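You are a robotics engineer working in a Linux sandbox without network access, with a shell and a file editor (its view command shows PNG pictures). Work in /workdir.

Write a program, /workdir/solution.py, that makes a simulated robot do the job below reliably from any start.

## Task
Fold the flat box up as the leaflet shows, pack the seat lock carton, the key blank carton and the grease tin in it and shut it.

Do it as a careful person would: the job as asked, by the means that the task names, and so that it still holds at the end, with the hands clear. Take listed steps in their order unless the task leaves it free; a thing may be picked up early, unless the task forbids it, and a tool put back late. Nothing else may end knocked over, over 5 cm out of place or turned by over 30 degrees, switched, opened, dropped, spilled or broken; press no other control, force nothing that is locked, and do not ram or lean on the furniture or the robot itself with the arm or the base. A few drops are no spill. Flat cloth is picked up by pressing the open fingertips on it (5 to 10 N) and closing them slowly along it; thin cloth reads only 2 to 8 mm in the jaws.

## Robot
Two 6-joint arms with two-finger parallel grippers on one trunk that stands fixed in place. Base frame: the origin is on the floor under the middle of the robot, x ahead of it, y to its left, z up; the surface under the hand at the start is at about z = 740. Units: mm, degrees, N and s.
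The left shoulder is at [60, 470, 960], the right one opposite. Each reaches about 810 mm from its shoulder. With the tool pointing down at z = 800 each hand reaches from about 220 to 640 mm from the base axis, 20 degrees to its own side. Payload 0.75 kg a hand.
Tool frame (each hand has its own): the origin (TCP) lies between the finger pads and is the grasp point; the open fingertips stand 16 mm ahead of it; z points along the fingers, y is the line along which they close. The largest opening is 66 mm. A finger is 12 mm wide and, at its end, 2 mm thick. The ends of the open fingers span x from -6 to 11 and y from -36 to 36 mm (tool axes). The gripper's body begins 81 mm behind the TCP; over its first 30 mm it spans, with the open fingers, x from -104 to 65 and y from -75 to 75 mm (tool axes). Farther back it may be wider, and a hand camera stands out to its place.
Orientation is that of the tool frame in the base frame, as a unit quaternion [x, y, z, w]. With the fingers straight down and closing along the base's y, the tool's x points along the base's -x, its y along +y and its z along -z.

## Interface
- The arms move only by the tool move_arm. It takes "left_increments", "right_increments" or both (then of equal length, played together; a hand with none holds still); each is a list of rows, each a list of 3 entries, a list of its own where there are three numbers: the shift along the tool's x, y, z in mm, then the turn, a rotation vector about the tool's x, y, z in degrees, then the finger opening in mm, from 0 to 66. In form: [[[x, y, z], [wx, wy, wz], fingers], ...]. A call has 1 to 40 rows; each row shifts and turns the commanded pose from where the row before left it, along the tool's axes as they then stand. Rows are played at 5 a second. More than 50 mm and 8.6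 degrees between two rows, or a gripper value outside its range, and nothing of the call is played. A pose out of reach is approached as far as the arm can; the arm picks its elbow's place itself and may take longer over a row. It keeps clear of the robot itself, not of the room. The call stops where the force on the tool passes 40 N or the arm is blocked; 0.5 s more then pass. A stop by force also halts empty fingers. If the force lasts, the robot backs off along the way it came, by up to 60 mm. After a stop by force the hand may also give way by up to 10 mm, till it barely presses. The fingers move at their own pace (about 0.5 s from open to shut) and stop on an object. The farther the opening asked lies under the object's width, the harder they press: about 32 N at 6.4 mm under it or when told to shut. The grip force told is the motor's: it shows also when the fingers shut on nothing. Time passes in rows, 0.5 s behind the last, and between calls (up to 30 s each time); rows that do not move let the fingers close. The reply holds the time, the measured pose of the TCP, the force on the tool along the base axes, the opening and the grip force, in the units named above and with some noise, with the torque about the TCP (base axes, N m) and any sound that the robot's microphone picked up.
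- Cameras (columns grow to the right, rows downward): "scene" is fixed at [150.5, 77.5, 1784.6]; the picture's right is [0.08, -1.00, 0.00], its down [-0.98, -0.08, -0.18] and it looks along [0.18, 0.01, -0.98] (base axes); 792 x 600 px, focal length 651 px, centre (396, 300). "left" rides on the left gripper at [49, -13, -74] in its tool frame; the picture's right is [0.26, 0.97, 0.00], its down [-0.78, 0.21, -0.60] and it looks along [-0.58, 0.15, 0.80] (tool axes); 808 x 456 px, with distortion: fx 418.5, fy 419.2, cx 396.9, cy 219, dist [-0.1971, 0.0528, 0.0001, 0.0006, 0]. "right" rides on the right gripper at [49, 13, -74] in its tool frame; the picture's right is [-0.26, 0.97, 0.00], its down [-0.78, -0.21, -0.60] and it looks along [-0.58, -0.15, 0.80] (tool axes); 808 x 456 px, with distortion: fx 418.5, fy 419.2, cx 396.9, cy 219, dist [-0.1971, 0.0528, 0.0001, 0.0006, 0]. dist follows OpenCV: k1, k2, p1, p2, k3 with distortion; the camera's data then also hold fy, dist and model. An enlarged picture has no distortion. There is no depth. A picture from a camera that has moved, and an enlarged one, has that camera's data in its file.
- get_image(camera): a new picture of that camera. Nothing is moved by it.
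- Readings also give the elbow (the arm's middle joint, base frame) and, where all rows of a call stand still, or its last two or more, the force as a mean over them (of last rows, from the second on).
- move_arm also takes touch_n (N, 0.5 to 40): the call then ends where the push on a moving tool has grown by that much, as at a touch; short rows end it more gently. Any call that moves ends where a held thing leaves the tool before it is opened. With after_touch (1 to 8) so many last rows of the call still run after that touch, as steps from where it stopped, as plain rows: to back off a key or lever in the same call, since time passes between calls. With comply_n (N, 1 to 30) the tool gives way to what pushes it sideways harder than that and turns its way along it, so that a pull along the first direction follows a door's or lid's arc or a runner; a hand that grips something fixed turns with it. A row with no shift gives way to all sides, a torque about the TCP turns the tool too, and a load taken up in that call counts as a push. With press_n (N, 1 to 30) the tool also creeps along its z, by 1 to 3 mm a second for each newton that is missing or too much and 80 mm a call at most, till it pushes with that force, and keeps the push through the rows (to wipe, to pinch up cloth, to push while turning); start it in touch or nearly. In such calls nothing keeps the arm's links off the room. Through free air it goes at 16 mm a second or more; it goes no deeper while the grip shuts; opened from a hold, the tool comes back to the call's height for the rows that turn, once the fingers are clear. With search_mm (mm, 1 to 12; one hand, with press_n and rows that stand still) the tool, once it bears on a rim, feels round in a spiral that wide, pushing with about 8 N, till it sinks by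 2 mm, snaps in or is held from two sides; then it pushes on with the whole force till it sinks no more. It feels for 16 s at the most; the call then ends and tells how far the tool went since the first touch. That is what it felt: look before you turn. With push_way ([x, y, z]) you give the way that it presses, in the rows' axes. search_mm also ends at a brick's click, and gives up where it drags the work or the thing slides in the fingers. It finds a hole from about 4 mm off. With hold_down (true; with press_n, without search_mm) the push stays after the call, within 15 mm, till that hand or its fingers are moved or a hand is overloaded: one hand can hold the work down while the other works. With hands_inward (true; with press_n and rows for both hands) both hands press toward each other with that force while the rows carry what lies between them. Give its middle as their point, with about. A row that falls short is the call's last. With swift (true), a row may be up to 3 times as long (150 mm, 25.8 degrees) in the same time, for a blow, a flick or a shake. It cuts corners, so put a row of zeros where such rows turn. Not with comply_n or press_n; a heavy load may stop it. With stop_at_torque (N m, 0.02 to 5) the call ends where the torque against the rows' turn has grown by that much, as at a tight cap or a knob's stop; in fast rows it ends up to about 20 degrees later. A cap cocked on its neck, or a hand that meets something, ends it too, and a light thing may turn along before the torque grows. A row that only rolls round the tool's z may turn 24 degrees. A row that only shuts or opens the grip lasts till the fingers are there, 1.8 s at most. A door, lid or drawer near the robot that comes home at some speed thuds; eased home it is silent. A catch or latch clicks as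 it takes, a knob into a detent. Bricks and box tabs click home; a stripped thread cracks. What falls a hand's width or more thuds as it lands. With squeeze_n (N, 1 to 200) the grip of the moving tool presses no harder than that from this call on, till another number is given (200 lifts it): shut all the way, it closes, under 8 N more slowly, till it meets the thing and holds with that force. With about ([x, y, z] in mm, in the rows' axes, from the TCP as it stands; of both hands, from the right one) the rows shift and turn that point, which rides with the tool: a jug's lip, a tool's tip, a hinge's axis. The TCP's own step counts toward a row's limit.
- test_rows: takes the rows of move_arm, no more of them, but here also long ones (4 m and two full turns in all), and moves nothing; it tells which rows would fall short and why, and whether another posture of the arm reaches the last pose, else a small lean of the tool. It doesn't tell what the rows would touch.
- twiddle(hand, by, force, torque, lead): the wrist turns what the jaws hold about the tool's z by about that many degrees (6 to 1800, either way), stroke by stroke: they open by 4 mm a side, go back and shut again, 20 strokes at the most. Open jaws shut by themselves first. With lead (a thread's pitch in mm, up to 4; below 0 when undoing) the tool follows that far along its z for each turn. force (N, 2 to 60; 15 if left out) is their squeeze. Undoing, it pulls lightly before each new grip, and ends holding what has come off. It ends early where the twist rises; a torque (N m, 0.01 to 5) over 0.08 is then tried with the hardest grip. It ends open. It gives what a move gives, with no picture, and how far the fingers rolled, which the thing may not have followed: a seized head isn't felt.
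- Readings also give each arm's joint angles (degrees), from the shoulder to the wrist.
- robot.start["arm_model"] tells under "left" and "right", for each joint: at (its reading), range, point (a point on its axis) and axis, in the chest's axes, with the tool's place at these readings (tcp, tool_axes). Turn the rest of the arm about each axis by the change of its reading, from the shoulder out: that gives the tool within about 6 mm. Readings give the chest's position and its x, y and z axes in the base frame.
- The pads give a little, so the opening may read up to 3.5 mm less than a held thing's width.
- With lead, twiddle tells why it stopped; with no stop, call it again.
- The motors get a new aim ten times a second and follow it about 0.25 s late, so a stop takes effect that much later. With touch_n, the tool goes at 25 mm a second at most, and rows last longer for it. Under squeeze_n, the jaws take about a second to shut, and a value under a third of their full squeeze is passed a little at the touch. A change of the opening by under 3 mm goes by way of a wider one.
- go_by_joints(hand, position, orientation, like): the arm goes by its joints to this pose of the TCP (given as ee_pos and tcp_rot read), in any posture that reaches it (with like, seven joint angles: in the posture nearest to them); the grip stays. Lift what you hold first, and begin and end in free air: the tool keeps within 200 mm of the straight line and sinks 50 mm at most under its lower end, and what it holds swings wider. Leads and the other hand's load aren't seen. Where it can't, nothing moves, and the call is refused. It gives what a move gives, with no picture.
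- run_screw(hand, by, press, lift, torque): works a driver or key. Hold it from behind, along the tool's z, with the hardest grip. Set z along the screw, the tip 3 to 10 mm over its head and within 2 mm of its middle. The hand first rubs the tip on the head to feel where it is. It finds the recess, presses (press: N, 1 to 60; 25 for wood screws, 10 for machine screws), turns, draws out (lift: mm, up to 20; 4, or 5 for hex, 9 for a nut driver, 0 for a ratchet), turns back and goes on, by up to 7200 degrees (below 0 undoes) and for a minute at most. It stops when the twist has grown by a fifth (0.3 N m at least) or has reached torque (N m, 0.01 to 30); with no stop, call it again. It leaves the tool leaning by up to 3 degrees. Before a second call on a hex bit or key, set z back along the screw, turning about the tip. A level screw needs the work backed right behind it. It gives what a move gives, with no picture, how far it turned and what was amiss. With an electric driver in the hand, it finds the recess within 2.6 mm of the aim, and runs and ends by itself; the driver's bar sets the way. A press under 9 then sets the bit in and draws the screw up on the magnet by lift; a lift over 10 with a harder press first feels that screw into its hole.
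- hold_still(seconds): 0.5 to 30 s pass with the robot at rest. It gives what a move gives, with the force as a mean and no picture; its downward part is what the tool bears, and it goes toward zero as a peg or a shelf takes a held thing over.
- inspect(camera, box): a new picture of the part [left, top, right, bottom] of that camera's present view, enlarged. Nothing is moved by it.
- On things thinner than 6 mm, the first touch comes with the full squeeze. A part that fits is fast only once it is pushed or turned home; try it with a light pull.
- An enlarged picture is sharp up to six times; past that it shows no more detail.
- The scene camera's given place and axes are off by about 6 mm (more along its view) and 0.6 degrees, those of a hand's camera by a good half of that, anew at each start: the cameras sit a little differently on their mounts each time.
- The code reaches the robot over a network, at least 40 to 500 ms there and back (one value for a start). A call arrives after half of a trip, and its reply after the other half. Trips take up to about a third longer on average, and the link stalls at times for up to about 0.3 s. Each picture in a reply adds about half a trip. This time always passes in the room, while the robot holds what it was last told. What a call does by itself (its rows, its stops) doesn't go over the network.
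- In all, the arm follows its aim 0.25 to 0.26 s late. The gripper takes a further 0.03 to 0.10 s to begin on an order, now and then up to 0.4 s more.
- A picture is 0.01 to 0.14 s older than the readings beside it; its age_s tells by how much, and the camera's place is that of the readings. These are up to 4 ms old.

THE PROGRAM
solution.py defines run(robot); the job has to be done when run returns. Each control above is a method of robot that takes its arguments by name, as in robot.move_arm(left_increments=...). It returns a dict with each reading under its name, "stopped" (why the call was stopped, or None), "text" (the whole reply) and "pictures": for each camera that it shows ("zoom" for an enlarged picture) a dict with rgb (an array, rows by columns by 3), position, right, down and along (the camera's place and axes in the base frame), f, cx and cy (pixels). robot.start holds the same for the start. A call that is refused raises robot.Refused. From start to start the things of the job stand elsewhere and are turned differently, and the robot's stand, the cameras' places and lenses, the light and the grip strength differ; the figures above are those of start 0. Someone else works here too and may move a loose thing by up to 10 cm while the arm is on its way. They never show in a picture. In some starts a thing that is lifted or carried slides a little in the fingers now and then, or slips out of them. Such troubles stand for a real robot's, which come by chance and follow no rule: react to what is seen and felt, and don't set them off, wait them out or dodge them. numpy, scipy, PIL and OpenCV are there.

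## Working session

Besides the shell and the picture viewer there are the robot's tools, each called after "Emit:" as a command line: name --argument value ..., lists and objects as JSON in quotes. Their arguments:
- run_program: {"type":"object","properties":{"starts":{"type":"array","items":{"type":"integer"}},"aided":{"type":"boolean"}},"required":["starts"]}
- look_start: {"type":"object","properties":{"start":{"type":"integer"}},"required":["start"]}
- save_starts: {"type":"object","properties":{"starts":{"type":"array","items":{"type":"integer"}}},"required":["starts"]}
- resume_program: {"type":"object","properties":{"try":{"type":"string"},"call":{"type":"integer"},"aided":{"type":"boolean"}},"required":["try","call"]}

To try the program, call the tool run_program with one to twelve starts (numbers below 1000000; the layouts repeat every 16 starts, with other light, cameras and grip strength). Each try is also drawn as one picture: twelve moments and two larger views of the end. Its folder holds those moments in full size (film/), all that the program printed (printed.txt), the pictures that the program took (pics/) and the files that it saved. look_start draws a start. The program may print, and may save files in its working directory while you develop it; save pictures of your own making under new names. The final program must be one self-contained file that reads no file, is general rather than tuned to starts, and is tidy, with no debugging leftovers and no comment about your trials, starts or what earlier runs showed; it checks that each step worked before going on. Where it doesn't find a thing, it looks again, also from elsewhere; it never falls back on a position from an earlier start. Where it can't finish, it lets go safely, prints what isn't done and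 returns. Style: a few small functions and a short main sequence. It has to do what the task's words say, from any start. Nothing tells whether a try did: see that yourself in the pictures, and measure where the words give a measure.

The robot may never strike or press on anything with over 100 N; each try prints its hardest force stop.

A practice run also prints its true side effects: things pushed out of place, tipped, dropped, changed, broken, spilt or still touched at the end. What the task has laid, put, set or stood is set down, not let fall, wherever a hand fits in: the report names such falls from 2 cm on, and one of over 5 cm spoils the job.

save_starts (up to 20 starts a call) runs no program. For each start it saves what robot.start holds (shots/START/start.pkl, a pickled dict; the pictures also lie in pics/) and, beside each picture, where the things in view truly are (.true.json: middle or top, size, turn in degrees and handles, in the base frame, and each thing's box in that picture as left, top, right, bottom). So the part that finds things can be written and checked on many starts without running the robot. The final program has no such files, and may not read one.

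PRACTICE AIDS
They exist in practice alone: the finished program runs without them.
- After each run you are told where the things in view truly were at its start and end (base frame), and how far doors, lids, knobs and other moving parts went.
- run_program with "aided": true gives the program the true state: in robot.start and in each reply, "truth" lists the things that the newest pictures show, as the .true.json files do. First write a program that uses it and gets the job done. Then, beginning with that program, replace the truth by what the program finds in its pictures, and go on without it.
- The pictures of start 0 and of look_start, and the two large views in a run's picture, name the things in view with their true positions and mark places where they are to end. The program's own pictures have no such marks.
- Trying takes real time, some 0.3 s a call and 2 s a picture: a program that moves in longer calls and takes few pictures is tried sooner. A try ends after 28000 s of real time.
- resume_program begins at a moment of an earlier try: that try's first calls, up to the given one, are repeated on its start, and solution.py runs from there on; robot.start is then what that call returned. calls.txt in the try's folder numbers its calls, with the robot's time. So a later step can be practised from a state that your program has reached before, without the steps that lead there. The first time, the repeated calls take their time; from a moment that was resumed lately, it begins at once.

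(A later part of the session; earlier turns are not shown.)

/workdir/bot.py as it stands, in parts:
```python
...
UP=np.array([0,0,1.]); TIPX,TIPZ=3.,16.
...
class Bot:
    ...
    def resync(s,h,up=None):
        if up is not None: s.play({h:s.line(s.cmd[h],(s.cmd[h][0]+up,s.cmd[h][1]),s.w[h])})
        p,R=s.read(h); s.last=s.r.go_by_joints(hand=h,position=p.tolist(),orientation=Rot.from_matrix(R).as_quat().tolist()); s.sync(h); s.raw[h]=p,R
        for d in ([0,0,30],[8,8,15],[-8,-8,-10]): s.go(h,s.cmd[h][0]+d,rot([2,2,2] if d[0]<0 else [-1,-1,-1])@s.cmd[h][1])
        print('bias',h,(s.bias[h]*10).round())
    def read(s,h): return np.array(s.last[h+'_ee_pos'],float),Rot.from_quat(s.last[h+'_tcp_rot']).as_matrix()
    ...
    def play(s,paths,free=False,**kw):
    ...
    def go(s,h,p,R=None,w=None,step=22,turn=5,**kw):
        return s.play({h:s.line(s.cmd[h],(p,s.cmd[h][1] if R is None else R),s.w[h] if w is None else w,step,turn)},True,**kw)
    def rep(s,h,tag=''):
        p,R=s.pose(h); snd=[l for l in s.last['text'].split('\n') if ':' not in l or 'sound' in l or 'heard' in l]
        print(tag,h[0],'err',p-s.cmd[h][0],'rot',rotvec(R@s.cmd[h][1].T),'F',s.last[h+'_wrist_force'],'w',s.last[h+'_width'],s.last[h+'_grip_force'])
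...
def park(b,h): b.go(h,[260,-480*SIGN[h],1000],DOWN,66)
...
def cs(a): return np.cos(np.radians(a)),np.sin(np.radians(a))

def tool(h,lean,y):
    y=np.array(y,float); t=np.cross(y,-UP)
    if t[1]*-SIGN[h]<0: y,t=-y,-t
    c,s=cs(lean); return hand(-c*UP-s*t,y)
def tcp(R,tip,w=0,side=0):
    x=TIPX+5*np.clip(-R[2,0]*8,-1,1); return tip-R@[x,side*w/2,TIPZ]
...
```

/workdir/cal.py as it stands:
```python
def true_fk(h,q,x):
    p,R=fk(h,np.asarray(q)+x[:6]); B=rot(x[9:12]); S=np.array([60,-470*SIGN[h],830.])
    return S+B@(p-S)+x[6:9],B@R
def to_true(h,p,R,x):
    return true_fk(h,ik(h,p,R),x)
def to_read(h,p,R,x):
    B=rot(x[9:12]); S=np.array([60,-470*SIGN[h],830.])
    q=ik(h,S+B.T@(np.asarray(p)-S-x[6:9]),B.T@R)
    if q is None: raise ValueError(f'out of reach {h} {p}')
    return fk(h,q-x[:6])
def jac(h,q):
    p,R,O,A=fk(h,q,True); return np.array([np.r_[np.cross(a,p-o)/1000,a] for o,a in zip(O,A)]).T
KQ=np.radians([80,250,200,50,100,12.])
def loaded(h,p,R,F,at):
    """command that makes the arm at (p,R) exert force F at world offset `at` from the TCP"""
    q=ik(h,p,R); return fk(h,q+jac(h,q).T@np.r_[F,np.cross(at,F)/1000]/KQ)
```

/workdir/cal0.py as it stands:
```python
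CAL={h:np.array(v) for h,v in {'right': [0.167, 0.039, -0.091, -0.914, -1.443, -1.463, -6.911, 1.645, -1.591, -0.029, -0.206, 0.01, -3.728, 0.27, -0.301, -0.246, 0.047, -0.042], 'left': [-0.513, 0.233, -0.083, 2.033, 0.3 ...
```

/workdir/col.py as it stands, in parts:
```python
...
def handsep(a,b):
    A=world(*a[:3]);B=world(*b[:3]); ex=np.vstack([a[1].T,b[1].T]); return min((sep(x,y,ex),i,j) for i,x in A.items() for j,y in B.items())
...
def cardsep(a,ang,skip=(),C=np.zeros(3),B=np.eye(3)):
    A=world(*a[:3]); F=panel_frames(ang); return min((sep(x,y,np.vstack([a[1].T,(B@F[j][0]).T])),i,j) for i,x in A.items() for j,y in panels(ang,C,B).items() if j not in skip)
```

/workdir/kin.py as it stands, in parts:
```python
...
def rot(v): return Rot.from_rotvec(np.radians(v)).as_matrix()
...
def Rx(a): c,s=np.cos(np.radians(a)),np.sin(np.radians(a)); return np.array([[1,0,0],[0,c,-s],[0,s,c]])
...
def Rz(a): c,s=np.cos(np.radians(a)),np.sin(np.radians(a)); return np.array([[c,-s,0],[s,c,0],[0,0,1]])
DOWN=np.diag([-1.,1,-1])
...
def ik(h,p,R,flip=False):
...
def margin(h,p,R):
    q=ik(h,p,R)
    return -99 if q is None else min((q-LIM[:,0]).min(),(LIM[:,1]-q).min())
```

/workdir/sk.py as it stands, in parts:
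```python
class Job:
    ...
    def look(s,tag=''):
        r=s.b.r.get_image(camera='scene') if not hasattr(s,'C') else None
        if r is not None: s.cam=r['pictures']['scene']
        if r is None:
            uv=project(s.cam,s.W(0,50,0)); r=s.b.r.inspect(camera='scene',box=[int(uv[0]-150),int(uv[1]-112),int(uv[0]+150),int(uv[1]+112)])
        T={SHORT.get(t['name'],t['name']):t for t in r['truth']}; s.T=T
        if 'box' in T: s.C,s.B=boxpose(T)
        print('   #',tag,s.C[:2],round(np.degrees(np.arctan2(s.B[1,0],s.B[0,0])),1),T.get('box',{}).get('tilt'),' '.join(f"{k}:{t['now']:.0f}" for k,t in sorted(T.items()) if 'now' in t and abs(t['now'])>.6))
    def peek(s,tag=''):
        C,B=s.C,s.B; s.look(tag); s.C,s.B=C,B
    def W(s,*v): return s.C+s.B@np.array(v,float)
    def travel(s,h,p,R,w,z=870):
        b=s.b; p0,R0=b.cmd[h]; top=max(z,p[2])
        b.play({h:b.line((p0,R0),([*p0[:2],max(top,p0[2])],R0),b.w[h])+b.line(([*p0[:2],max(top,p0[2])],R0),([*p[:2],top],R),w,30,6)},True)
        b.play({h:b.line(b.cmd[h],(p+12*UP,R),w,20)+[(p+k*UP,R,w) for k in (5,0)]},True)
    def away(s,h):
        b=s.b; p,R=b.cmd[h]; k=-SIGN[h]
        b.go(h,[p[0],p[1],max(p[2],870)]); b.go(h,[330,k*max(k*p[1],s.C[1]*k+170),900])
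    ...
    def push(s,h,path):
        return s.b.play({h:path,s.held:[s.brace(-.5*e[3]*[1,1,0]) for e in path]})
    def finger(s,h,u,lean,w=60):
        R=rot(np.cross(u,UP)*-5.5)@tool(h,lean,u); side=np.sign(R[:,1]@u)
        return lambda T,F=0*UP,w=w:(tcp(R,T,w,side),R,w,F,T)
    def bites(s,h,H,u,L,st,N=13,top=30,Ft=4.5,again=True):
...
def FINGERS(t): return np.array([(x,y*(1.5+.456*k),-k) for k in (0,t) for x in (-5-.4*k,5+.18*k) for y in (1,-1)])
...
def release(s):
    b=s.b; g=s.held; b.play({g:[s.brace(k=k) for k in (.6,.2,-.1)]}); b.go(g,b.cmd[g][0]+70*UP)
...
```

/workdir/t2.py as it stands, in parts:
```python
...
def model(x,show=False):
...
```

```bash
cd /workdir && ls runs/046_start0 runs/046_start0/film runs/046_start0/pics | head -80; cat runs/046_start0/printed.txt | cut -c1-220; cat col.py shape.py mont.py
```

```text
runs/046_start0:
calls.txt
film
film.png
pics
printed.txt
solution.py

runs/046_start0/film:
00_130s.png
01_132s.png
02_139s.png
03_139s.png
04_150s.png
05_160s.png
06_170s.png
07_179s.png
08_189s.png
09_189s.png
10_199s.png
11_209s.png

runs/046_start0/pics:
110_scene.json
110_scene.png
125_zoom.json
125_zoom.png
131_zoom.json
131_zoom.png
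133_zoom.json
133_zoom.png
136_zoom.json
136_zoom.png
138_zoom.json
138_zoom.png
140_zoom.json
140_zoom.png
143_zoom.json
143_zoom.png
146_zoom.json
146_zoom.png
148_zoom.json
148_zoom.png
151_zoom.json
151_zoom.png
155_zoom.json
155_zoom.png
157_zoom.json
157_zoom.png
159_zoom.json
159_zoom.png
161_zoom.json
161_zoom.png
163_zoom.json
163_zoom.png
165_zoom.json
165_zoom.png
166_zoom.json
166_zoom.png
171_zoom.json
171_zoom.png
173_zoom.json
173_zoom.png
175_zoom.json
175_zoom.png
177_zoom.json
177_zoom.png
179_zoom.json
179_zoom.png
181_zoom.json
181_zoom.png
184_zoom.json
184_zoom.png
186_zoom.json
186_zoom.png
188_zoom.json
188_zoom.png
190_zoom.json
190_zoom.png
192_zoom.json
   # start [394.3  19.9] 2.7 0 bear+:69 bear-:71 fear+:69 fear-:71 side+:66 side-:65
bias left [ 1.  8.  6. -1. -3. -1.]
bias right [ 0.  6.  7. -1. -1.  0.]
hold l err [ 0.5 -0.6  0.9] rot [-0.  -0.1 -0.1] F [-3.8, 4.4, 19.3] w 0.0 24.8
   #  [393.4  20.2] 2.7 0 bear+:69 bear-:71 fear+:69 fear-:71 side+:66 side-:65
edge r err [-0.4  1.1  0.2] rot [ 0.2  0.2 -0.8] F [-2.8, -15.7, 4.8] w 62.2 7.1
bite1 r err [-3.6 12.7  4.2] rot [ 1.8 -0.5  0.5] F [4.3, -4.7, -2.4] w 60.7 2.7
   #  [393.9  20.1] 2.7 0 bear+:69 bear-:71 fear+:69 fear-:71 front:10 inner:22 side+:66 side-:65 top:27
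   #  [393.9  20.1] 2.8 0 bear+:69 bear-:71 fear+:69 fear-:71 inner:8 side+:66 side-:65 top:10
90 r err [ 2.9 -0.1  0.4] rot [ 0.7 -0.3 -0.3] F [-8.9, -13.5, 3.7] w 25.5 2.0
   #  [394.4  20.8] 3.1 0 bear+:69 bear-:71 fear+:69 fear-:71 front:6 inner:28 side+:66 side-:65 top:57
138 r err [ 2.8 -2.5 -0.3] rot [-0.3 -0.2 -0.3] F [11.4, 8.6, -2.7] w 25.5 1.9
   #  [394.2  21.9] 3.0 0 bear+:69 bear-:71 fear+:79 fear-:79 front:1 inner:25 side+:66 side-:65 top:109
   # hook [394.2  21.1] 3.0 0 bear+:69 bear-:71 fear+:69 fear-:71 front:1 inner:12 side+:66 side-:65 top:54
under r err [-1.1  2.5  0.5] rot [-0.  -0.2 -0. ] F [-5.5, -6.0, 4.6] w 65.9 0.1
30 r err [ 5.2 -7.4 -2.4] rot [-0.2  0.7 -1. ] F [-0.7, -6.9, -8.3] w 65.9 1.2
   #  [394.7  20.8] 3.0 0 bear+:69 bear-:71 fear+:69 fear-:71 front:25 inner:12 side+:66 side-:65 top:54
100 r err [ 4.9 -2.7  0.8] rot [ 0.4 -0.2 -0.5] F [-7.7, -13.6, 5.0] w 65.9 0.9
   #  [394.7  20.8] 3.0 0 bear+:69 bear-:71 fear+:116 fear-:116 front:98 inner:10 side+:68 side-:68 top:38
   # raised [394.7  20.8] 3.0 0 bear+:69 bear-:71 fear+:69 fear-:71 front:47 inner:10 side+:67 side-:68 top:43
   #  [395.2  20. ] 3.0 0 bear+:69 bear-:71 fear+:69 fear-:71 front:47 inner:10 side+:67 side-:68 top:43
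over l err [1.9 0.5 1. ] rot [-0.2 -0.1  0.2] F [-6.0, 4.7, 5.9] w 65.9 0.2
   # over [395.2  20. ] 3.0 0 bear+:69 bear-:71 fear+:69 fear-:71 front:47 inner:10 side+:67 side-:68 top:43
touch l err [ 5.2  2.1 -0.3] rot [-0.1 -0.2  0.5] F [-4.5, 3.6, 8.2] w 65.9 0.1
   #  [395.2  20. ] 3.0 0 bear+:69 bear-:70 fear+:69 fear-:71 front:47 inner:10 side+:67 side-:72 top:43
one l err [-0.1  1.7 -0.9] rot [ 0.1 -0.1  0.1] F [-6.4, 4.3, 7.5] w 65.9 0.1
   #  [395.  20.] 3.0 0 bear+:69 bear-:68 fear+:69 fear-:85 front:44 inner:10 side+:67 side-:89 top:43
touch l err [0.5 1.  1. ] rot [-0.  -1.7 -0.9] F [-6.7, 5.3, 11.7] w 65.5 0.1
   #  [395.6  20. ] 2.8 0 bear+:70 bear-:68 fear+:69 fear-:86 front:44 inner:10 side+:68 side-:89 top:43
two l err [5.  4.1 1.6] rot [-0.1 -1.5  0.1] F [2.8, 2.5, 13.1] w 45.1 0.1
   #  [398.2  16.8] 4.6 0 bear+:65 bear-:67 fear+:80 fear-:76 front:40 inner:10 side+:85 side-:81 top:43
full l err [4.7 2.2 3.1] rot [-0.4 -0.7  0.1] F [-7.6, 8.1, 16.9] w 28.9 0.1
   #  [401.1  11.9] 5.7 1 back:1 bear+:67 bear-:68 fear+:88 fear-:81 front:39 inner:10 side+:92 side-:86 top:43
   #  [401.1  11.9] 5.7 1 back:1 bear+:67 bear-:68 fear+:88 fear-:81 front:39 inner:10 side+:92 side-:86 top:43
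74 r err [ 0.1 -0.6 -3.2] rot [-0.4  0.4  0.1] F [-8.4, -8.3, 3.3] w 47.4 0.1
   #  [401.7  11. ] 5.7 1 back:1 bear+:67 bear-:68 fear+:89 fear-:88 front:80 inner:13 side+:92 side-:86 top:71
100 r err [ 2.1 -3.5 -1.9] rot [-0.3  0.1 -0.5] F [-8.5, -10.6, 4.2] w 47.4 0.2
   #  [402.   10.9] 5.8 0 bear+:68 bear-:67 fear+:90 fear-:90 front:86 inner:23 side+:92 side-:88 top:83
125 r err [ 3.8 -2.9  0.9] rot [-0.1 -0.4 -0.5] F [-9.0, -11.4, 5.5] w 37.7 1.2
   #  [402.  11.] 5.8 0 bear+:69 bear-:67 fear+:90 fear-:90 front:88 inner:30 side+:92 side-:90 top:97
in r err [ 0.4 -3.2 -6.2] rot [-0.6  0.2 -0.2] F [1.7, 3.5, 5.3] w 29.2 1.1
   #  [402.  11.] 5.8 0 bear+:70 bear-:68 fear+:90 fear-:90 front:89 inner:60 side+:92 side-:90 top:97
down r err [-2.6 -2.   0.3] rot [-0.7  0.2 -0.3] F [-1.1, -0.5, 22.6] w 27.0 6.1
   #  [402.   10.9] 5.8 0 bear+:70 bear-:67 fear+:90 fear-:90 front:89 inner:62 side+:92 side-:90 top:97
52 r err [-1.6 -0.8  0.7] rot [-0.5  0.2 -0. ] F [6.4, 8.7, -2.0] w 20.0 12.5
   #  [403.   11.2] 5.9 0 bear+:70 bear-:67 fear+:90 fear-:90 front:90 inner:89 side+:92 side-:90 top:78
  NOTE stopped in row 2 (right hand): the held thing left the tool; the commanded pose is now the measured one
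58 r err [0. 0. 0.] rot [0. 0. 0.] F [3.0, 1.9, -0.1] w 13.3 0.0
   #  [405.   11.9] 6.9 0 bear+:72 bear-:67 fear+:90 fear-:90 front:90 inner:100 side+:91 side-:90 top:78
63 r err [ 1.7 -1.4  1.3] rot [-0.2  0.1 -0. ] F [-10.7, -14.3, 11.0] w 8.9 25.0
   #  [405.   11.9] 6.9 0 bear+:72 bear-:67 fear+:90 fear-:90 front:90 inner:101 side+:91 side-:90 top:79
  NOTE heard: click, click
ease r err [ 0.6 -1.   0.3] rot [-0.   0.1 -0.1] F [10.5, 11.3, 4.1] w 9.6 7.5
   #  [404.8  11.9] 6.3 0 bear+:71 bear-:67 fear+:90 fear-:90 front:90 inner:98 side+:91 side-:90 top:82
ease r err [ 1.5 -2.5  0.5] rot [-0.1  0.2 -0.6] F [-5.9, -8.3, 6.6] w 15.2 0.1
   #  [405.   12.9] 6.5 0 bear+:72 bear-:68 fear+:90 fear-:90 front:90 inner:97 side+:91 side-:90 top:82
   #  [405.1  14.4] 6.6 0 bear+:73 bear-:69 fear+:90 fear-:90 front:89 inner:97 side+:91 side-:90 top:82
   # rolled [405.1  14.4] 6.6 0 bear+:73 bear-:69 fear+:90 fear-:90 front:89 inner:97 side+:91 side-:90 top:82
   # end [405.1  14.4] 6.6 0 bear+:70 bear-:69 fear+:90 fear-:90 front:89 inner:97 side+:91 side-:90 top:82
# dev: clearance between convex parts
exec(open('shape.py').read())
_k=np.arange(700)+.5; _z=1-2*_k/700; _a=np.pi*(1+5**.5)*_k
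DIRS=np.stack([np.sqrt(1-_z*_z)*np.cos(_a),np.sqrt(1-_z*_z)*np.sin(_a),_z],1)
def sep(A,B,extra=None):
    D=DIRS if extra is None else np.vstack([DIRS,extra,-extra]); s=(B@D.T).min(0)-(A@D.T).max(0); return s.max()
def world(p,R,w): return {k:v@R.T+p for k,v in parts(w).items()}
def handsep(a,b):
    A=world(*a[:3]);B=world(*b[:3]); ex=np.vstack([a[1].T,b[1].T]); return min((sep(x,y,ex),i,j) for i,x in A.items() for j,y in B.items())
def panel_frames(ang):
    T={'base':(np.eye(3),np.zeros(3))}
    for k,(par,pt,ax,_) in PANELS.items():
        if par:
            R=rot(np.r_[ax,0]*ang.get(k,0)); p=np.r_[pt,1.4]; T[k]=T[par][0]@R,T[par][0]@(p-R@p)+T[par][1]
    return T
def panels(ang,C=np.zeros(3),B=np.eye(3)):
    return {k:(np.array([(x,y,z) for x,y in PANELS[k][3] for z in (0,2.8)])@R.T+t)@B.T+C for k,(R,t) in panel_frames(ang).items()}
def cardsep(a,ang,skip=(),C=np.zeros(3),B=np.eye(3)):
    A=world(*a[:3]); F=panel_frames(ang); return min((sep(x,y,np.vstack([a[1].T,(B@F[j][0]).T])),i,j) for i,x in A.items() for j,y in panels(ang,C,B).items() if j not in skip)
# convex parts of the hand in tool axes (dev only)
def _box(x,y,z): return np.array([(a,b,c) for a in x for b in y for c in z],float)
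def parts(w):
    P={'rail':_box((-22,22),(-75,75),(-108,-78)),'d405':np.vstack([_box((-104,-55),(-23,23),(-132,-84))]),'mount':_box((-60,0),(-15,15),(-135,-90)),
       'cam':_box((40,62),(-24,24),(-88,-66)),'wrist':_box((-30,30),(-32,32),(-225,-108))}
    for s in (1,-1):
        P[f'f{s}']=np.array([(x,s*(w/2+y),z) for xs,ys,z in (((-2,8),(0,1.5),16),((-29,20),(6.5,32),-52),((-29,20),(6.5,32),-78)) for x in xs for y in ys])
    return P
import sys
from PIL import Image
def mont(files,out,cols=2,scale=1.0):
    ims=[Image.open(f).convert('RGB') for f in files]
    w=int(max(i.width for i in ims)*scale);h=int(max(i.height for i in ims)*scale)
    W=Image.new('RGB',(w*cols,h*((len(ims)+cols-1)//cols)))
    for k,i in enumerate(ims): W.paste(i.resize((int(i.width*scale),int(i.height*scale)),Image.LANCZOS),((k%cols)*w,(k//cols)*h))
    W.save(out)
if __name__=='__main__': mont(sys.argv[3:],'/workdir/pics/m.png',int(sys.argv[1]),float(sys.argv[2]))
```

View /workdir/pics/leaf.png

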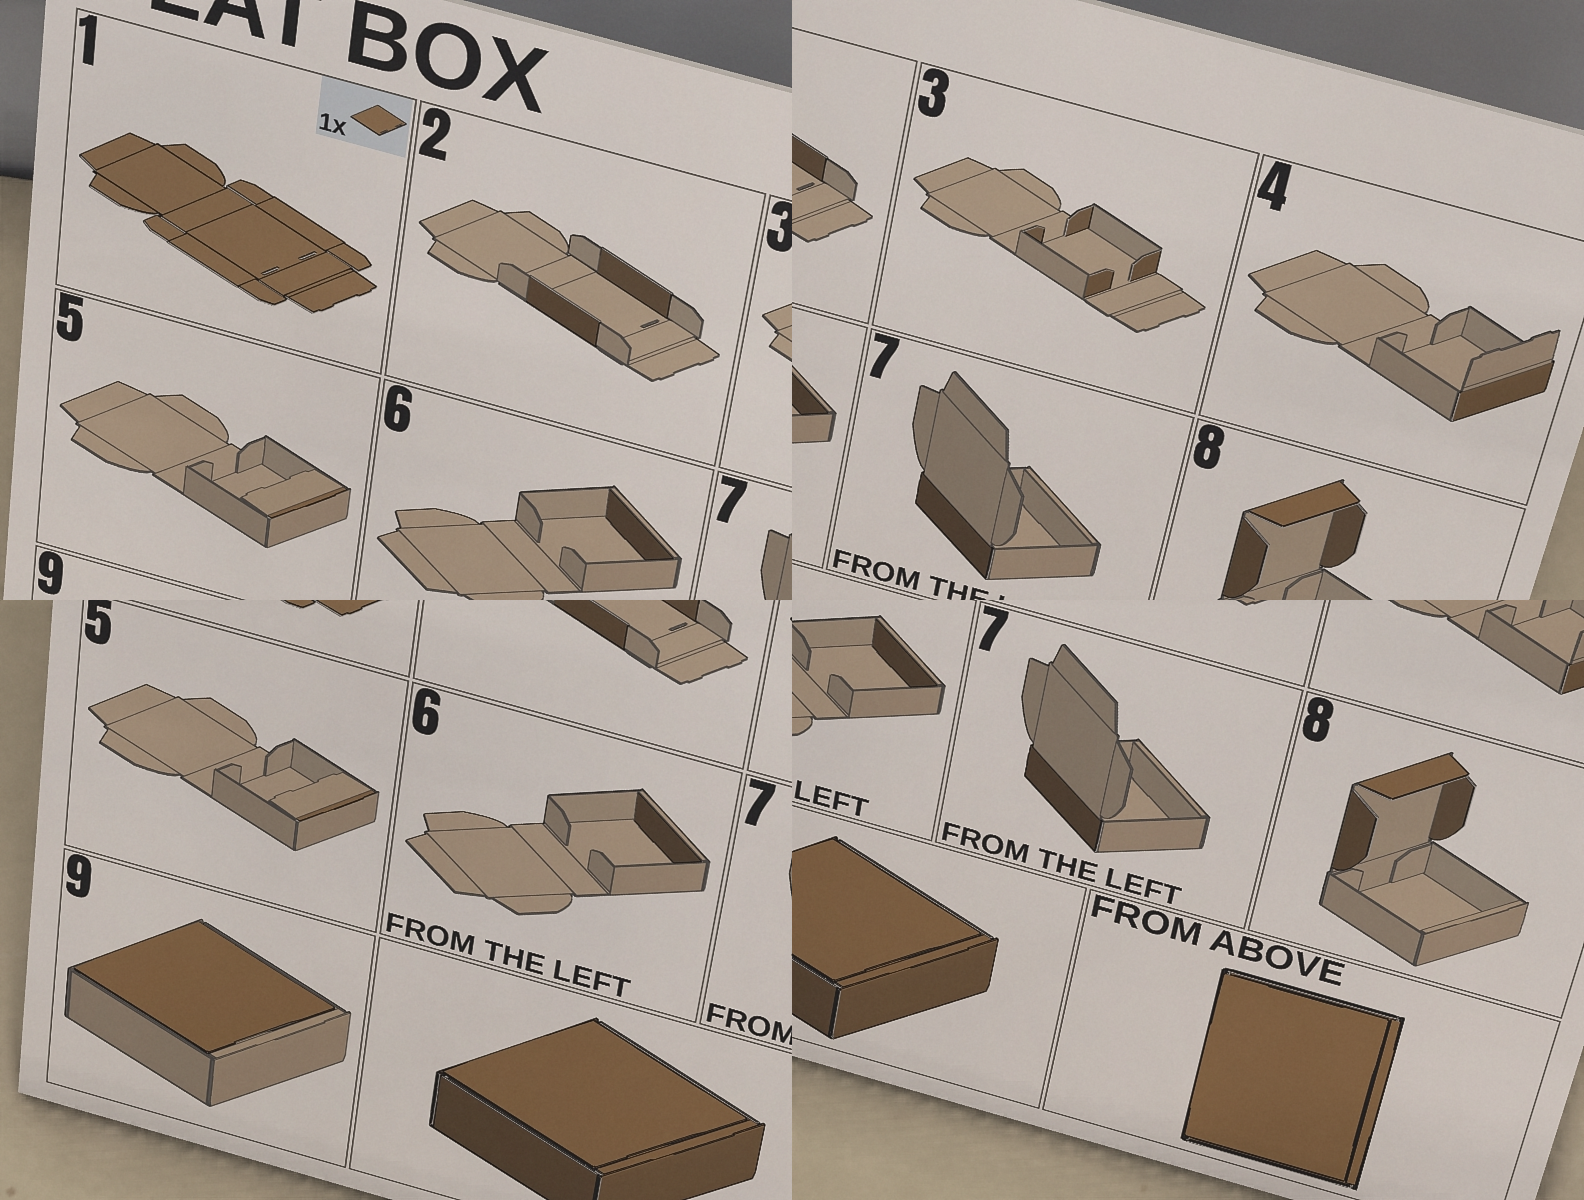

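```bash
cd /workdir && ls runs/046_start0/pics | tail -4; f=$(ls runs/046_start0/pics/*zoom.png | tail -1); python3 mont.py 2 1 $f runs/046_start0/film/11_209s.png; cat shots/0/pics/*scene*.true.json | head -c 5000
```

```text
194_zoom.json
194_zoom.png
197_zoom.json
197_zoom.png
{"time_s": 0.0, "things": [{"name": "flat box", "centre": [374.0, 86.0, 741.0], "size": [163.0, 138.0, 3.0], "yaw": 9.0, "tilt": 0, "foot_top_z": [740.0, 743.0], "box": [356, 221, 449, 327]}, {"name": "seat lock carton", "centre": [328.0, -274.0, 751.0], "size": [85.0, 42.0, 22.0], "yaw": -96.0, "tilt": 0, "foot_top_z": [740.0, 762.0], "box": [595, 300, 655, 335]}, {"name": "flat box inside", "top": [374.0, 88.0, 743.0], "size": [136.0, 101.0], "yaw": 9.0}, {"name": "key blank carton", "centre": [487.0, -122.0, 749.0], "size": [62.0, 34.0, 18.0], "yaw": 166.0, "tilt": 0, "foot_top_z": [740.0, 758.0], "box": [517, 193, 541, 228]}, {"name": "grease tin", "centre": [358.0, 450.0, 750.0], "size": [44.0, 44.0, 20.0], "yaw": -23.0, "tilt": 0, "foot_top_z": [740.0, 760.0], "box": [163, 252, 192, 280]}, {"name": "flat box inner wall", "centre": [397.0, -58.0, 741.0], "handles": [[400.0, -73.0, 741.0]], "moves": "turns", "axis": [-0.99, -0.16, 0.0], "pivot": [394.0, -35.0, 741.0], "now": 0.0, "shut_open": [90.0, 0.0], "box": [472, 220, 510, 315]}, {"name": "flat box wall top", "centre": [393.0, -32.0, 741.0], "moves": "turns", "axis": [-0.99, -0.16, 0.0], "pivot": [392.0, -28.0, 741.0], "now": -0.0, "shut_open": [90.0, 0.0], "box": [468, 221, 482, 315]}, {"name": "flat box left front ear", "centre": [285.0, -24.0, 741.0], "handles": [[298.0, -45.0, 741.0]], "moves": "turns", "axis": [-0.99, -0.16, 0.0], "pivot": [280.0, 5.0, 741.0], "now": -0.0, "shut_open": [90.0, 0.0], "box": [447, 318, 486, 347]}, {"name":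 "flat box front wall", "centre": [389.0, -5.0, 741.0], "moves": "turns", "axis": [-0.99, -0.16, 0.0], "pivot": [385.0, 18.0, 741.0], "now": -0.0, "shut_open": [90.0, 0.0], "box": [439, 218, 479, 320]}, {"name": "flat box lid", "centre": [345.0, 264.0, 741.0], "moves": "turns", "axis": [0.99, 0.16, 0.0], "pivot": [355.0, 201.0, 741.0], "now": 0.0, "shut_open": [90.0, 0.0], "box": [249, 235, 334, 334]}, {"name": "flat box back wall", "centre": [359.0, 178.0, 741.0], "moves": "turns", "axis": [0.99, 0.16, 0.0], "pivot": [363.0, 155.0, 741.0], "now": -0.0, "shut_open": [90.0, 0.0], "box": [328, 229, 363, 329]}, {"name": "flat box left side", "centre": [270.0, 70.0, 741.0], "moves": "turns", "axis": [-0.16, 0.99, 0.0], "pivot": [293.0, 73.0, 741.0], "now": -0.0, "shut_open": [90.0, 0.0], "box": [365, 319, 450, 355]}, {"name": "flat box right front ear", "centre": [493.0, 9.0, 741.0], "handles": [[492.0, -14.0, 741.0]], "moves": "turns", "axis": [-0.99, -0.16, 0.0], "pivot": [489.0, 38.0, 741.0], "now": -0.0, "shut_open": [90.0, 0.0], "box": [435, 194, 473, 220]}, {"name": "flat box right lid wing", "centre": [438.0, 282.0, 741.0], "handles": [[449.0, 295.0, 741.0]], "moves": "turns", "axis": [0.16, -0.99, 0.0], "pivot": [421.0, 277.0, 741.0], "now": 0.0, "shut_open": [90.0, 0.0], "box": [254, 224, 309, 239]}, {"name": "flat box left lid wing", "centre": [251.0, 252.0, 741.0], "handles": [[236.0, 261.0, 741.0]], "moves": "turns", "axis": [-0.16, 0.99, 0.0], "pivot": [269.0, 252.0, 741.0], "now": 0.0, "shut_open": [90.0, 0.0], "box": [258, 326, 330, 356]}, {"name": "flat box right back ear", "centre": [463.0, 194.0, 741.0], "handles": [[455.0, 213.0, 741.0]], "moves": "turns", "axis": [0.99, 0.16, 0.0], "pivot": [468.0, 168.0, 741.0], "now": 0.0, "shut_open": [90.0, 0.0], "box":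 [328, 202, 358, 229]}]}
```

View /workdir/pics/m.png

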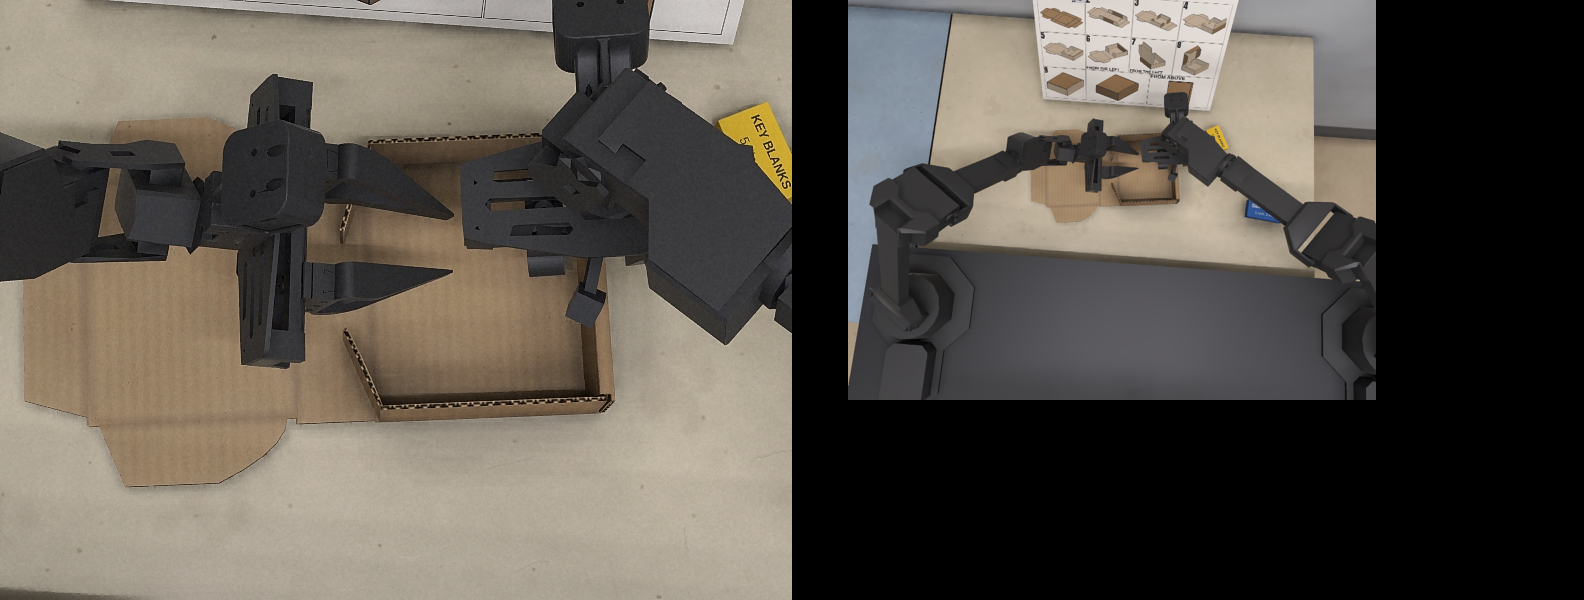

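```bash
cd /workdir
cat > t3.py <<'E'
for f in 'kin.py model.py cal.py cal0.py bot.py col.py'.split(): exec(open(f).read())
def arc(u,a): c,s=cs(a); return c*u+s*UP
C=np.array([395,-50,740.]); X,Y=np.eye(3)[:2]
ang=dict(front=90,top=90,inner=90,**{k+n:90 for k in('side','fear','bear') for n in '+-'})
for lean in (33,40,45,50):
  for yh in (160,175):
    for sx in (1,-1):
        R=tool('right',lean,X); hp=(tcp(R,C+[-45*sx,yh,2.8]),R,0)
        u=X*sx; R2=rot(np.cross(u,UP)*-5.5)@tool('left',33,u); side=np.sign(R2[:,1]@u); H=C+[76.9*sx,195,1.4]
        o=[]
        for a,r,w in ((0,45,60),(40,39,60),(90,27,25),(140,27,25),(175,27,25)):
            p=(tcp(R2,H+r*arc(u,a),w,side),R2,w); o.append((round(handsep(hp,p)[0]),round(margin('left',*p[:2]))))
        q=ik('right',*hp[:2])
        print(lean,yh,sx,'hold margin',round(margin('right',*hp[:2])),q,cardsep(hp,ang,('lid',),C),o)
E
python3 t3.py
```

```text
33 160 1 hold margin 12 [ 58.3  58.   59.9  28.6  36.8 -51. ] (np.float64(0.002842124970129589), 'cam', 'bear-') [(65, 23), (43, 28), (34, 29), (32, 31), (39, 29)]
33 160 -1 hold margin -8 [ 51.   77.8  19.2  23.7  58.5 -47.1] (np.float64(0.002842124970129589), 'cam', 'bear+') [(65, 33), (43, 47), (34, 46), (32, 43), (40, 40)]
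33 175 1 hold margin 9 [ 59.1  61.   53.6  26.2  39.3 -47.5] (np.float64(12.582900644151493), 'cam', 'bear-') [(54, 23), (37, 28), (26, 29), (19, 31), (27, 29)]
33 175 -1 hold margin -99 None (np.float64(12.582900644151493), 'cam', 'bear+') [(54, 33), (37, 47), (26, 46), (19, 43), (28, 40)]
40 160 1 hold margin 14 [ 57.   56.   67.3  45.4  29.4 -67.9] (np.float64(-11.052847299486189), 'cam', 'bear-') [(76, 23), (56, 28), (49, 29), (49, 31), (49, 29)]
40 160 -1 hold margin 0 [ 49.6  69.7  38.7  36.   45.1 -60.2] (np.float64(-11.052847299486189), 'cam', 'bear+') [(76, 33), (55, 47), (49, 46), (49, 43), (48, 40)]
40 175 1 hold margin 11 [ 57.9  58.5  62.   41.6  30.9 -63. ] (np.float64(0.43781934729850036), 'cam', 'bear-') [(64, 23), (46, 28), (38, 29), (36, 31), (40, 29)]
40 175 -1 hold margin -5 [ 50.6  75.3  27.1  32.5  49.5 -54.6] (np.float64(0.43781934729850036), 'cam', 'bear+') [(64, 33), (46, 47), (38, 46), (36, 43), (41, 40)]
45 160 1 hold margin 15 [ 56.2  55.4  71.5  61.5  26.6 -84.1] (np.float64(-15.08982694473358), 'cam', 'bear-') [(80, 23), (66, 28), (60, 29), (55, 31), (50, 29)]
45 160 -1 hold margin 2 [ 48.7  67.6  45.6  46.6  40.  -70.8] (np.float64(-15.089826944733579), 'cam', 'bear+') [(81, 33), (66, 47), (60, 46), (54, 43), (49, 40)]
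45 175 1 hold margin 12 [ 57.1  57.6  66.6  56.9  27.3 -78.3] (np.float64(-3.822871427474544), 'cam', 'bear-') [(70, 23), (55, 28), (48, 29), (48, 31), (46, 29)]
45 175 -1 hold margin -2 [ 49.7  71.5  37.4  42.8  42.4 -65.3] (np.float64(-3.8228714274745457), 'cam', 'bear+') [(70, 33), (55, 47), (48, 46), (48, 43), (43, 40)]
50 160 1 hold margin 15 [  55.4   55.3   74.8   79.    26.3 -101.7] (np.float64(-12.31515215427455), 'cam', 'bear-') [(84, 23), (74, 28), (72, 29), (57, 31), (50, 29)]
50 160 -1 hold margin 3 [ 47.8  66.5  50.6  58.6  37.  -82.8] (np.float64(-12.315152154274548), 'cam', 'bear+') [(85, 33), (75, 47), (72, 46), (56, 43), (50, 40)]
50 175 1 hold margin 13 [ 56.3  57.4  70.3  74.3  26.2 -95.8] (np.float64(-6.479153007446859), 'cam', 'bear-') [(74, 23), (64, 28), (59, 29), (52, 31), (46, 29)]
50 175 -1 hold margin 0 [ 48.8  69.8  43.7  54.5  38.3 -77.1] (np.float64(-6.479153007446861), 'cam', 'bear+') [(75, 33), (64, 47), (59, 46), (53, 43), (48, 40)]
```

```bash
cd /workdir && cat > t3.py <<'E'
for f in 'kin.py model.py cal.py cal0.py bot.py col.py'.split(): exec(open(f).read())
def arc(u,a): c,s=cs(a); return c*u+s*UP
X,Y=np.eye(3)[:2]
ang=dict(front=90,top=90,inner=90,**{k+n:90 for k in('side','fear','bear') for n in '+-'})
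for y in (-90,-120):
  C=np.array([395,y,740.])
  for lean,yh,xh in ((33,180,45),(33,180,25),(36,182,25),(36,182,10)):
    for sx in (1,-1):
        R=tool('right',lean,X); hp=(tcp(R,C+[-xh*sx,yh,2.8]),R,0)
        u=X*sx; R2=rot(np.cross(u,UP)*-5.5)@tool('left',33,u); side=np.sign(R2[:,1]@u); H=C+[76.9*sx,200,1.4]
        o=[]
        for a,r,w in ((0,45,60),(40,39,60),(90,27,25),(140,27,25),(175,27,25)):
            p=(tcp(R2,H+r*arc(u,a),w,side),R2,w); o.append((round(handsep(hp,p)[0]),round(margin('left',*p[:2]))))
        print(y,lean,yh,xh,sx,'hold margin',round(margin('right',*hp[:2])),round(cardsep(hp,ang,('lid',),C)[0]),o)
E
python3 t3.py
```

```text
-90 33 180 45 1 hold margin 16 17 [(54, 20), (37, 25), (26, 27), (19, 28), (27, 27)]
-90 33 180 45 -1 hold margin 2 17 [(54, 41), (37, 45), (26, 44), (19, 41), (28, 38)]
-90 33 180 25 1 hold margin 13 17 [(42, 20), (20, 25), (14, 27), (19, 28), (23, 27)]
-90 33 180 25 -1 hold margin 6 17 [(42, 41), (20, 45), (14, 44), (19, 41), (22, 38)]
-90 36 182 25 1 hold margin 14 13 [(45, 20), (24, 25), (20, 27), (24, 28), (24, 27)]
-90 36 182 25 -1 hold margin 7 13 [(46, 41), (24, 45), (20, 44), (25, 41), (23, 38)]
-90 36 182 10 1 hold margin 12 16 [(36, 20), (20, 25), (19, 27), (19, 28), (13, 27)]
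-90 36 182 10 -1 hold margin 9 15 [(36, 41), (20, 45), (19, 44), (19, 41), (13, 38)]
-120 33 180 45 1 hold margin 20 17 [(54, 17), (37, 23), (26, 24), (19, 26), (27, 25)]
-120 33 180 45 -1 hold margin 9 17 [(54, 39), (37, 42), (26, 41), (19, 38), (28, 35)]
-120 33 180 25 1 hold margin 18 17 [(42, 17), (20, 23), (14, 24), (19, 26), (23, 25)]
-120 33 180 25 -1 hold margin 12 17 [(42, 39), (20, 42), (14, 41), (19, 38), (22, 35)]
-120 36 182 25 1 hold margin 18 13 [(45, 17), (24, 23), (20, 24), (24, 26), (24, 25)]
-120 36 182 25 -1 hold margin 12 13 [(46, 39), (24, 42), (20, 41), (25, 38), (23, 35)]
-120 36 182 10 1 hold margin 17 16 [(36, 17), (20, 23), (19, 24), (19, 26), (13, 25)]
-120 36 182 10 -1 hold margin 14 15 [(36, 39), (20, 42), (19, 41), (19, 38), (13, 35)]
```

```bash
cd /workdir && cat > sk2.py <<'E'
def hold(s,h,x,y,z=2.8,lean=33,F=15,w=0):
    b=s.b; R=tool(h,lean,s.B[:,0]); T=s.W(x,y,z); s.travel(h,tcp(R,T+6*UP),R,w)
    s.held=h; s.brace=lambda f=0*UP,k=1:(tcp(R,T),R,w,-F*k*UP+f,T)
    b.play({h:[s.brace(k=k) for k in (0,.35,.7,1)]}); b.rep(h,'hold')
def ear2(s,h,sx,end=174,lean=22):
    b=s.b; u=s.B[:,0]*sx; v=s.B[:,1]; R=tool(h,lean,u); H=s.W(81.5*sx,65.7,1.4)
    def st(e,F,o=0):
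        c,si=cs(e); d=c*v-si*u; n=c*u+si*v; P=H+20*UP+np.interp(e,[90,170],[40,44])*d+(1.4+o)*n
        T=P+n*max(-(FINGERS(28)@R.T)@n); return (T-R@[TIPX,0,TIPZ],R,0,-F*n,T)
    s.travel(h,*st(62,0,6)[:3])
    s.push(h,[st(e,1.5) for e in np.linspace(70,end,9)]+[st(end,3)]); b.rep(h,'end'); s.peek()
    s.push(h,[st(e,0,2) for e in np.linspace(end,80,6)]); b.go(h,b.cmd[h][0]+60*UP); s.look('ear')
def drag(s,h,x,y,yaw):
    b=s.b; C,y0=s.C,np.degrees(np.arctan2(s.B[1,0],s.B[0,0]))
    def st(k,w,z=0):
        B=Rz(y0+k*(yaw-y0)); R=B@Rx(12)@DOWN; return C+k*(np.array([x,y,740])-C)+B@[0,-65.7,42+z]-R@[TIPX,0,0],R,w
    s.travel(h,*st(0,30)); b.play({h:[st(0,0)]*2},squeeze_n=12); b.rep(h,'grip'); s.peek()
    n=int(np.hypot(x-C[0],y-C[1])/15+abs(yaw-y0)/4)+2
    b.play({h:[st(k,0) for k in np.linspace(0,1,n)]}); b.rep(h,'drag'); s.peek()
    b.play({h:[st(1,30),st(1,30,20),st(1,30,45)]},squeeze_n=200); s.look('dragged')
def item(s,name):
    r=s.b.r.get_image(camera='scene'); t=[t for t in r['truth'] if t['name']==name][0]; print(t); return np.array(t['centre']),t['yaw'],t['size']
def carry(s,h,c,yaw,size,to,yaw2,lean=15):
    b=s.b
    def st(c,yaw,w,z=0):
        y=Rz(yaw)[:,1]; R=tool(h,lean,y); return np.array([c[0],c[1],c[2]+z])-R@[TIPX,0,TIPZ-7],R,w
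    s.travel(h,*st(c,yaw,60)); b.play({h:[st(c,yaw,0)]*2},squeeze_n=15); b.rep(h,'grip')
    s.travel(h,*st(to,yaw2,0,2)); b.play({h:[st(to,yaw2,0),st(to,yaw2,size[1]+12),st(to,yaw2,size[1]+12,30),st(to,yaw2,size[1]+12,70)]},squeeze_n=200)
def wing(s,h,sx,end=176):
    b=s.b; u=s.B[:,0]*sx; H=s.W(76.9*sx,198,1.4); L=39.1; r=29
    st,edge=s.bites(h,H,u,L,s.finger(h,u,33),14,42,5.5)
    s.push(h,[edge(a,o,n,f) for a,o,n,f in ((8,4,8,1),(16,5,8,3),(25,5,7,4),(35,5,6,4),(45,5,5,4),(55,6,3,4),(70,8,1,3),(90,10,0,3))]); b.rep(h,'90'); s.peek()
    face=lambda a,F:st(H+r*arc(u,a)-1.4*arc(u,a+90),F*arc(u,a+90),25)
    s.push(h,[face(a,4) for a in np.linspace(90,end,8)]+[face(end,6)]); b.rep(h,'end'); s.peek()
    s.push(h,[face(a,0) for a in np.linspace(end,70,7)]); b.go(h,b.cmd[h][0]+60*UP); s.look('free')
E
cat > e22.py <<'E'
def run(robot):
    j=Job(robot); b=j.b
    b.resync('left',[0,30,30]); b.resync('right')
    j.away('left'); hold(j,'right',0,-66,50,33,12,60); j.look()
    for sx in (1,-1): ear2(j,'left',sx)
    j.away('left'); release(j); j.away('right'); park(b,'right')
    c,yaw,size=item(j,'key blank carton'); carry(j,'right',c,yaw,size,[450,-380,c[2]],yaw)
    j.look(); drag(j,'right',395,-110,0)
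    for sx in (1,-1):
        hold(j,'right',-35*sx,182,lean=35); wing(j,'left',sx); j.away('left'); release(j); j.look()
E
./mk sk.py sk2.py e22.py
```

```text
(no output)
```

Emit:
resume_program --try "046_start0" --call 165 --aided true

```text
start 0: the program ran to its end; ended at 351 s after 99 calls; force stops 0; side effects: none; picture: runs/047_start0/film.png
truly, at the start (base frame, mm): flat box middle [374.0, 86.0, 741.0], turned 9.0 degrees; seat lock carton middle [328.0, -274.0, 751.0], turned -96.0 degrees; flat box inside top [374.0, 88.0, 743.0], turned 9.0 degrees; key blank carton middle [487.0, -122.0, 749.0], turned 166.0 degrees; grease tin middle [358.0, 450.0, 750.0], turned -23.0 degrees; flat box inner wall middle [397.0, -58.0, 741.0], turned to 0.0 degrees (shut 90.0, open 0.0); flat box wall top middle [393.0, -32.0, 741.0], turned to -0.0 degrees (shut 90.0, open 0.0); flat box left front ear middle [285.0, -24.0, 741.0], turned to -0.0 degrees (shut 90.0, open 0.0); flat box front wall middle [389.0, -5.0, 741.0], turned to -0.0 degrees (shut 90.0, open 0.0); flat box lid middle [345.0, 264.0, 741.0], turned to 0.0 degrees (shut 90.0, open 0.0); flat box back wall middle [359.0, 178.0, 741.0], turned to -0.0 degrees (shut 90.0, open 0.0); flat box left side middle [270.0, 70.0, 741.0], turned to -0.0 degrees (shut 90.0, open 0.0); flat box right front ear middle [493.0, 9.0, 741.0], turned to -0.0 degrees (shut 90.0, open 0.0); flat box right lid wing middle [438.0, 282.0, 741.0], turned to 0.0 degrees (shut 90.0, open 0.0); flat box left lid wing middle [251.0, 252.0, 741.0], turned to 0.0 degrees (shut 90.0, open 0.0); flat box right back ear middle [463.0, 194.0, 741.0], turned to 0.0 degrees (shut 90.0, open 0.0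)
truly, at the end (base frame, mm): flat box middle [394.0, -98.0, 742.0], turned 2.0 degrees; seat lock carton middle [328.0, -274.0, 751.0], turned -96.0 degrees; flat box inside top [394.0, -96.0, 743.0], turned 2.0 degrees; key blank carton middle [450.0, -382.0, 749.0], turned -154.0 degrees; grease tin middle [358.0, 450.0, 750.0], turned -23.0 degrees; flat box right lid wing middle [462.0, 88.0, 759.0], turned to 91.6 degrees (shut 90.0, open 0.0); flat box lid middle [386.0, 82.0, 741.0], turned to 0.1 degrees (shut 90.0, open 0.0); flat box back wall middle [390.0, -5.0, 742.0], turned to -0.1 degrees (shut 90.0, open 0.0); flat box lid flap middle [383.0, 165.0, 742.0], turned to 0.2 degrees (shut 90.0, open 0.0); flat box right back ear middle [446.0, -30.0, 766.0], turned to 90.0 degrees (shut 90.0, open 0.0); flat box left lid wing middle [309.0, 82.0, 759.0], turned to 91.0 degrees (shut 90.0, open 0.0); flat box left back ear middle [335.0, -35.0, 766.0], turned to 89.7 degrees (shut 90.0, open 0.0); flat box right side middle [476.0, -95.0, 765.0], turned to 88.8 degrees (shut 90.0, open 0.0); flat box left side middle [312.0, -102.0, 765.0], turned to 88.8 degrees (shut 90.0, open 0.0); box leaflet middle [670.0, 75.0, 873.0], turned -90.0 degrees; flat box wall top middle [396.0, -164.0, 789.0], turned to 83.2 degrees (shut 90.0, open 0.0)
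truly, parts that move: flat box inner wall turns from 90 (shut) to 0 (open) degrees: 0 at the start, 0 to 101.6 on the way, 95.8 at the end; flat box wall top turns from 90 (shut) to 0 (open) degrees: -0 at the start, -0 to 109.2 on the way, 83.2 at the end; flat box left front ear turns from 90 (shut) to 0 (open) degrees: -0 at the start, -0 to 116.3 on the way, 89.6 at the end; flat box front wall turns from 90 (shut) to 0 (open) degrees: -0 at the start, -0 to 97.9 on the way, 89.4 at the end; flat box lid turns from 90 (shut) to 0 (open) degrees: 0 at the start, -1 to 0.1 on the way, 0.1 at the end; flat box back wall turns from 90 (shut) to 0 (open) degrees: -0 at the start, -1.9 to 1.2 on the way, -0.1 at the end; flat box left side turns from 90 (shut) to 0 (open) degrees: -0 at the start, -0 to 90.3 on the way, 88.8 at the end; flat box right front ear turns from 90 (shut) to 0 (open) degrees: -0 at the start, -0 to 116.5 on the way, 89.6 at the end
-2.3] rot [0.  0.1 0.1] F [0.3, -0.4, 3.7] w 8.9 11.2
   #  [405.4  21.1] 7.1 10 bear+:90 bear-:90 fear+:90 fear-:90 front:90 inner:97 lid:-1 side+:89 side-:89 top:84
drag r err [-0.6 -0.2 -0.7] rot [-0.1 -0.1  0.1] F [8.4, 7.0, -6.5] w 8.9 11.3
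   #  [ 395.4 -104.8] 0.3 10 back:-2 bear+:90 bear-:90 fear+:90 front:90 inner:97 side+:89 side-:89 top:84
   # dragged [ 395.4 -103.6] 0.3 0 bear+:90 bear-:90 fear+:90 fear-:90 front:89 inner:96 side+:89 side-:89 top:83
hold r err [0.  2.5 0.5] rot [ 0.5 -0.4  0.1] F [3.9, 4.1, 21.0] w 0.0 25.2
edge l err [-2.4  0.5  1.6] rot [-0.1  0.1 -0.3] F [24.4, -7.2, -2.4] w 62.2 6.8
bite1 l err [-2.2  5.6 -2.1] rot [ 0.7  0.8 -0.4] F [21.9, -5.2, -1.1] w 62.2 6.7
   #  [ 398.4 -101.1] 2.1 0 bear+:90 bear-:90 inner:96 side+:89 side-:89 wing+:36
   #  [ 398.4 -101.1] 2.1 0 bear+:90 bear-:90 inner:96 side+:89 side-:89 wing+:13
edge l err [-1.8  1.8  1.7] rot [0.1 0.2 0.1] F [13.0, -4.4, -1.7] w 60.7 2.0
90 l err [0.4 0.1 2.1] rot [ 0.1  0.1 -0.1] F [14.9, -7.6, -4.8] w 60.7 1.7
   #  [ 398.4 -101.1] 2.1 0 bear+:90 bear-:90 inner:96 side+:89 side-:89 wing+:84
end l err [-1.2 -0.9  2.3] rot [-0.4 -0.2 -0.3] F [3.9, 0.5, 16.9] w 24.8 0.0
   #  [ 398.4 -101.1] 2.1 0 bear+:90 bear-:90 inner:96 side+:89 side-:89 wing+:172
   # free [ 398.4 -101.1] 2.1 0 bear+:90 bear-:90 inner:96 side+:89 side-:89 wing+:92
   #  [393.6 -98.2] 2.5 0 bear+:90 bear-:90 inner:96 side+:89 side-:89 top:83 wing+:92
hold r err [ 2.1 -0.4  0.5] rot [ 0.3 -0.4 -0.1] F [7.0, 6.8, 20.0] w 0.0 25.1
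edge l err [ 1.6 -1.6  1.3] rot [-0.3 -0.6 -0.2] F [-15.5, 6.6, 10.3] w 61.8 6.5
bite1 l err [ 0.  -1.4 -1.2] rot [ 0.2 -0.5  0.2] F [-10.2, -0.8, -2.3] w 61.0 5.5
   #  [393.4 -98.1] 2.1 0 bear+:90 bear-:90 fear+:90 inner:96 side+:89 side-:89 wing+:92 wing-:39
   #  [393.6 -98.1] 2.2 0 bear+:90 bear-:90 fear+:90 inner:96 side+:89 side-:89 wing+:92 wing-:15
edge l err [ 2.6 -1.1  0.8] rot [-0.1 -0.1  0.4] F [-8.7, 4.6, 8.3] w 60.3 3.0
90 l err [-7.6 -5.   0. ] rot [-0.1 -0.1 -0.5] F [-9.1, 6.3, 4.6] w 59.9 2.0
   #  [393.7 -97.8] 2.3 0 bear+:90 bear-:90 fear+:90 inner:96 side+:89 side-:89 wing+:92 wing-:77
end l err [-6.7 -5.   1.2] rot [-0.1  0.1 -0.7] F [-6.9, 8.1, 17.2] w 25.9 2.7
   #  [393.7 -97.8] 2.3 0 bear+:90 bear-:90 fear+:90 inner:96 side+:89 side-:89 wing+:92 wing-:172
   # free [393.7 -97.8] 2.3 0 bear+:90 bear-:90 fear+:90 inner:96 side+:89 side-:89 wing+:92 wing-:91
   #  [393.7 -98.2] 2.3 0 bear+:90 bear-:90 side+:89 side-:89 top:83 wing+:92 wing-:91
```

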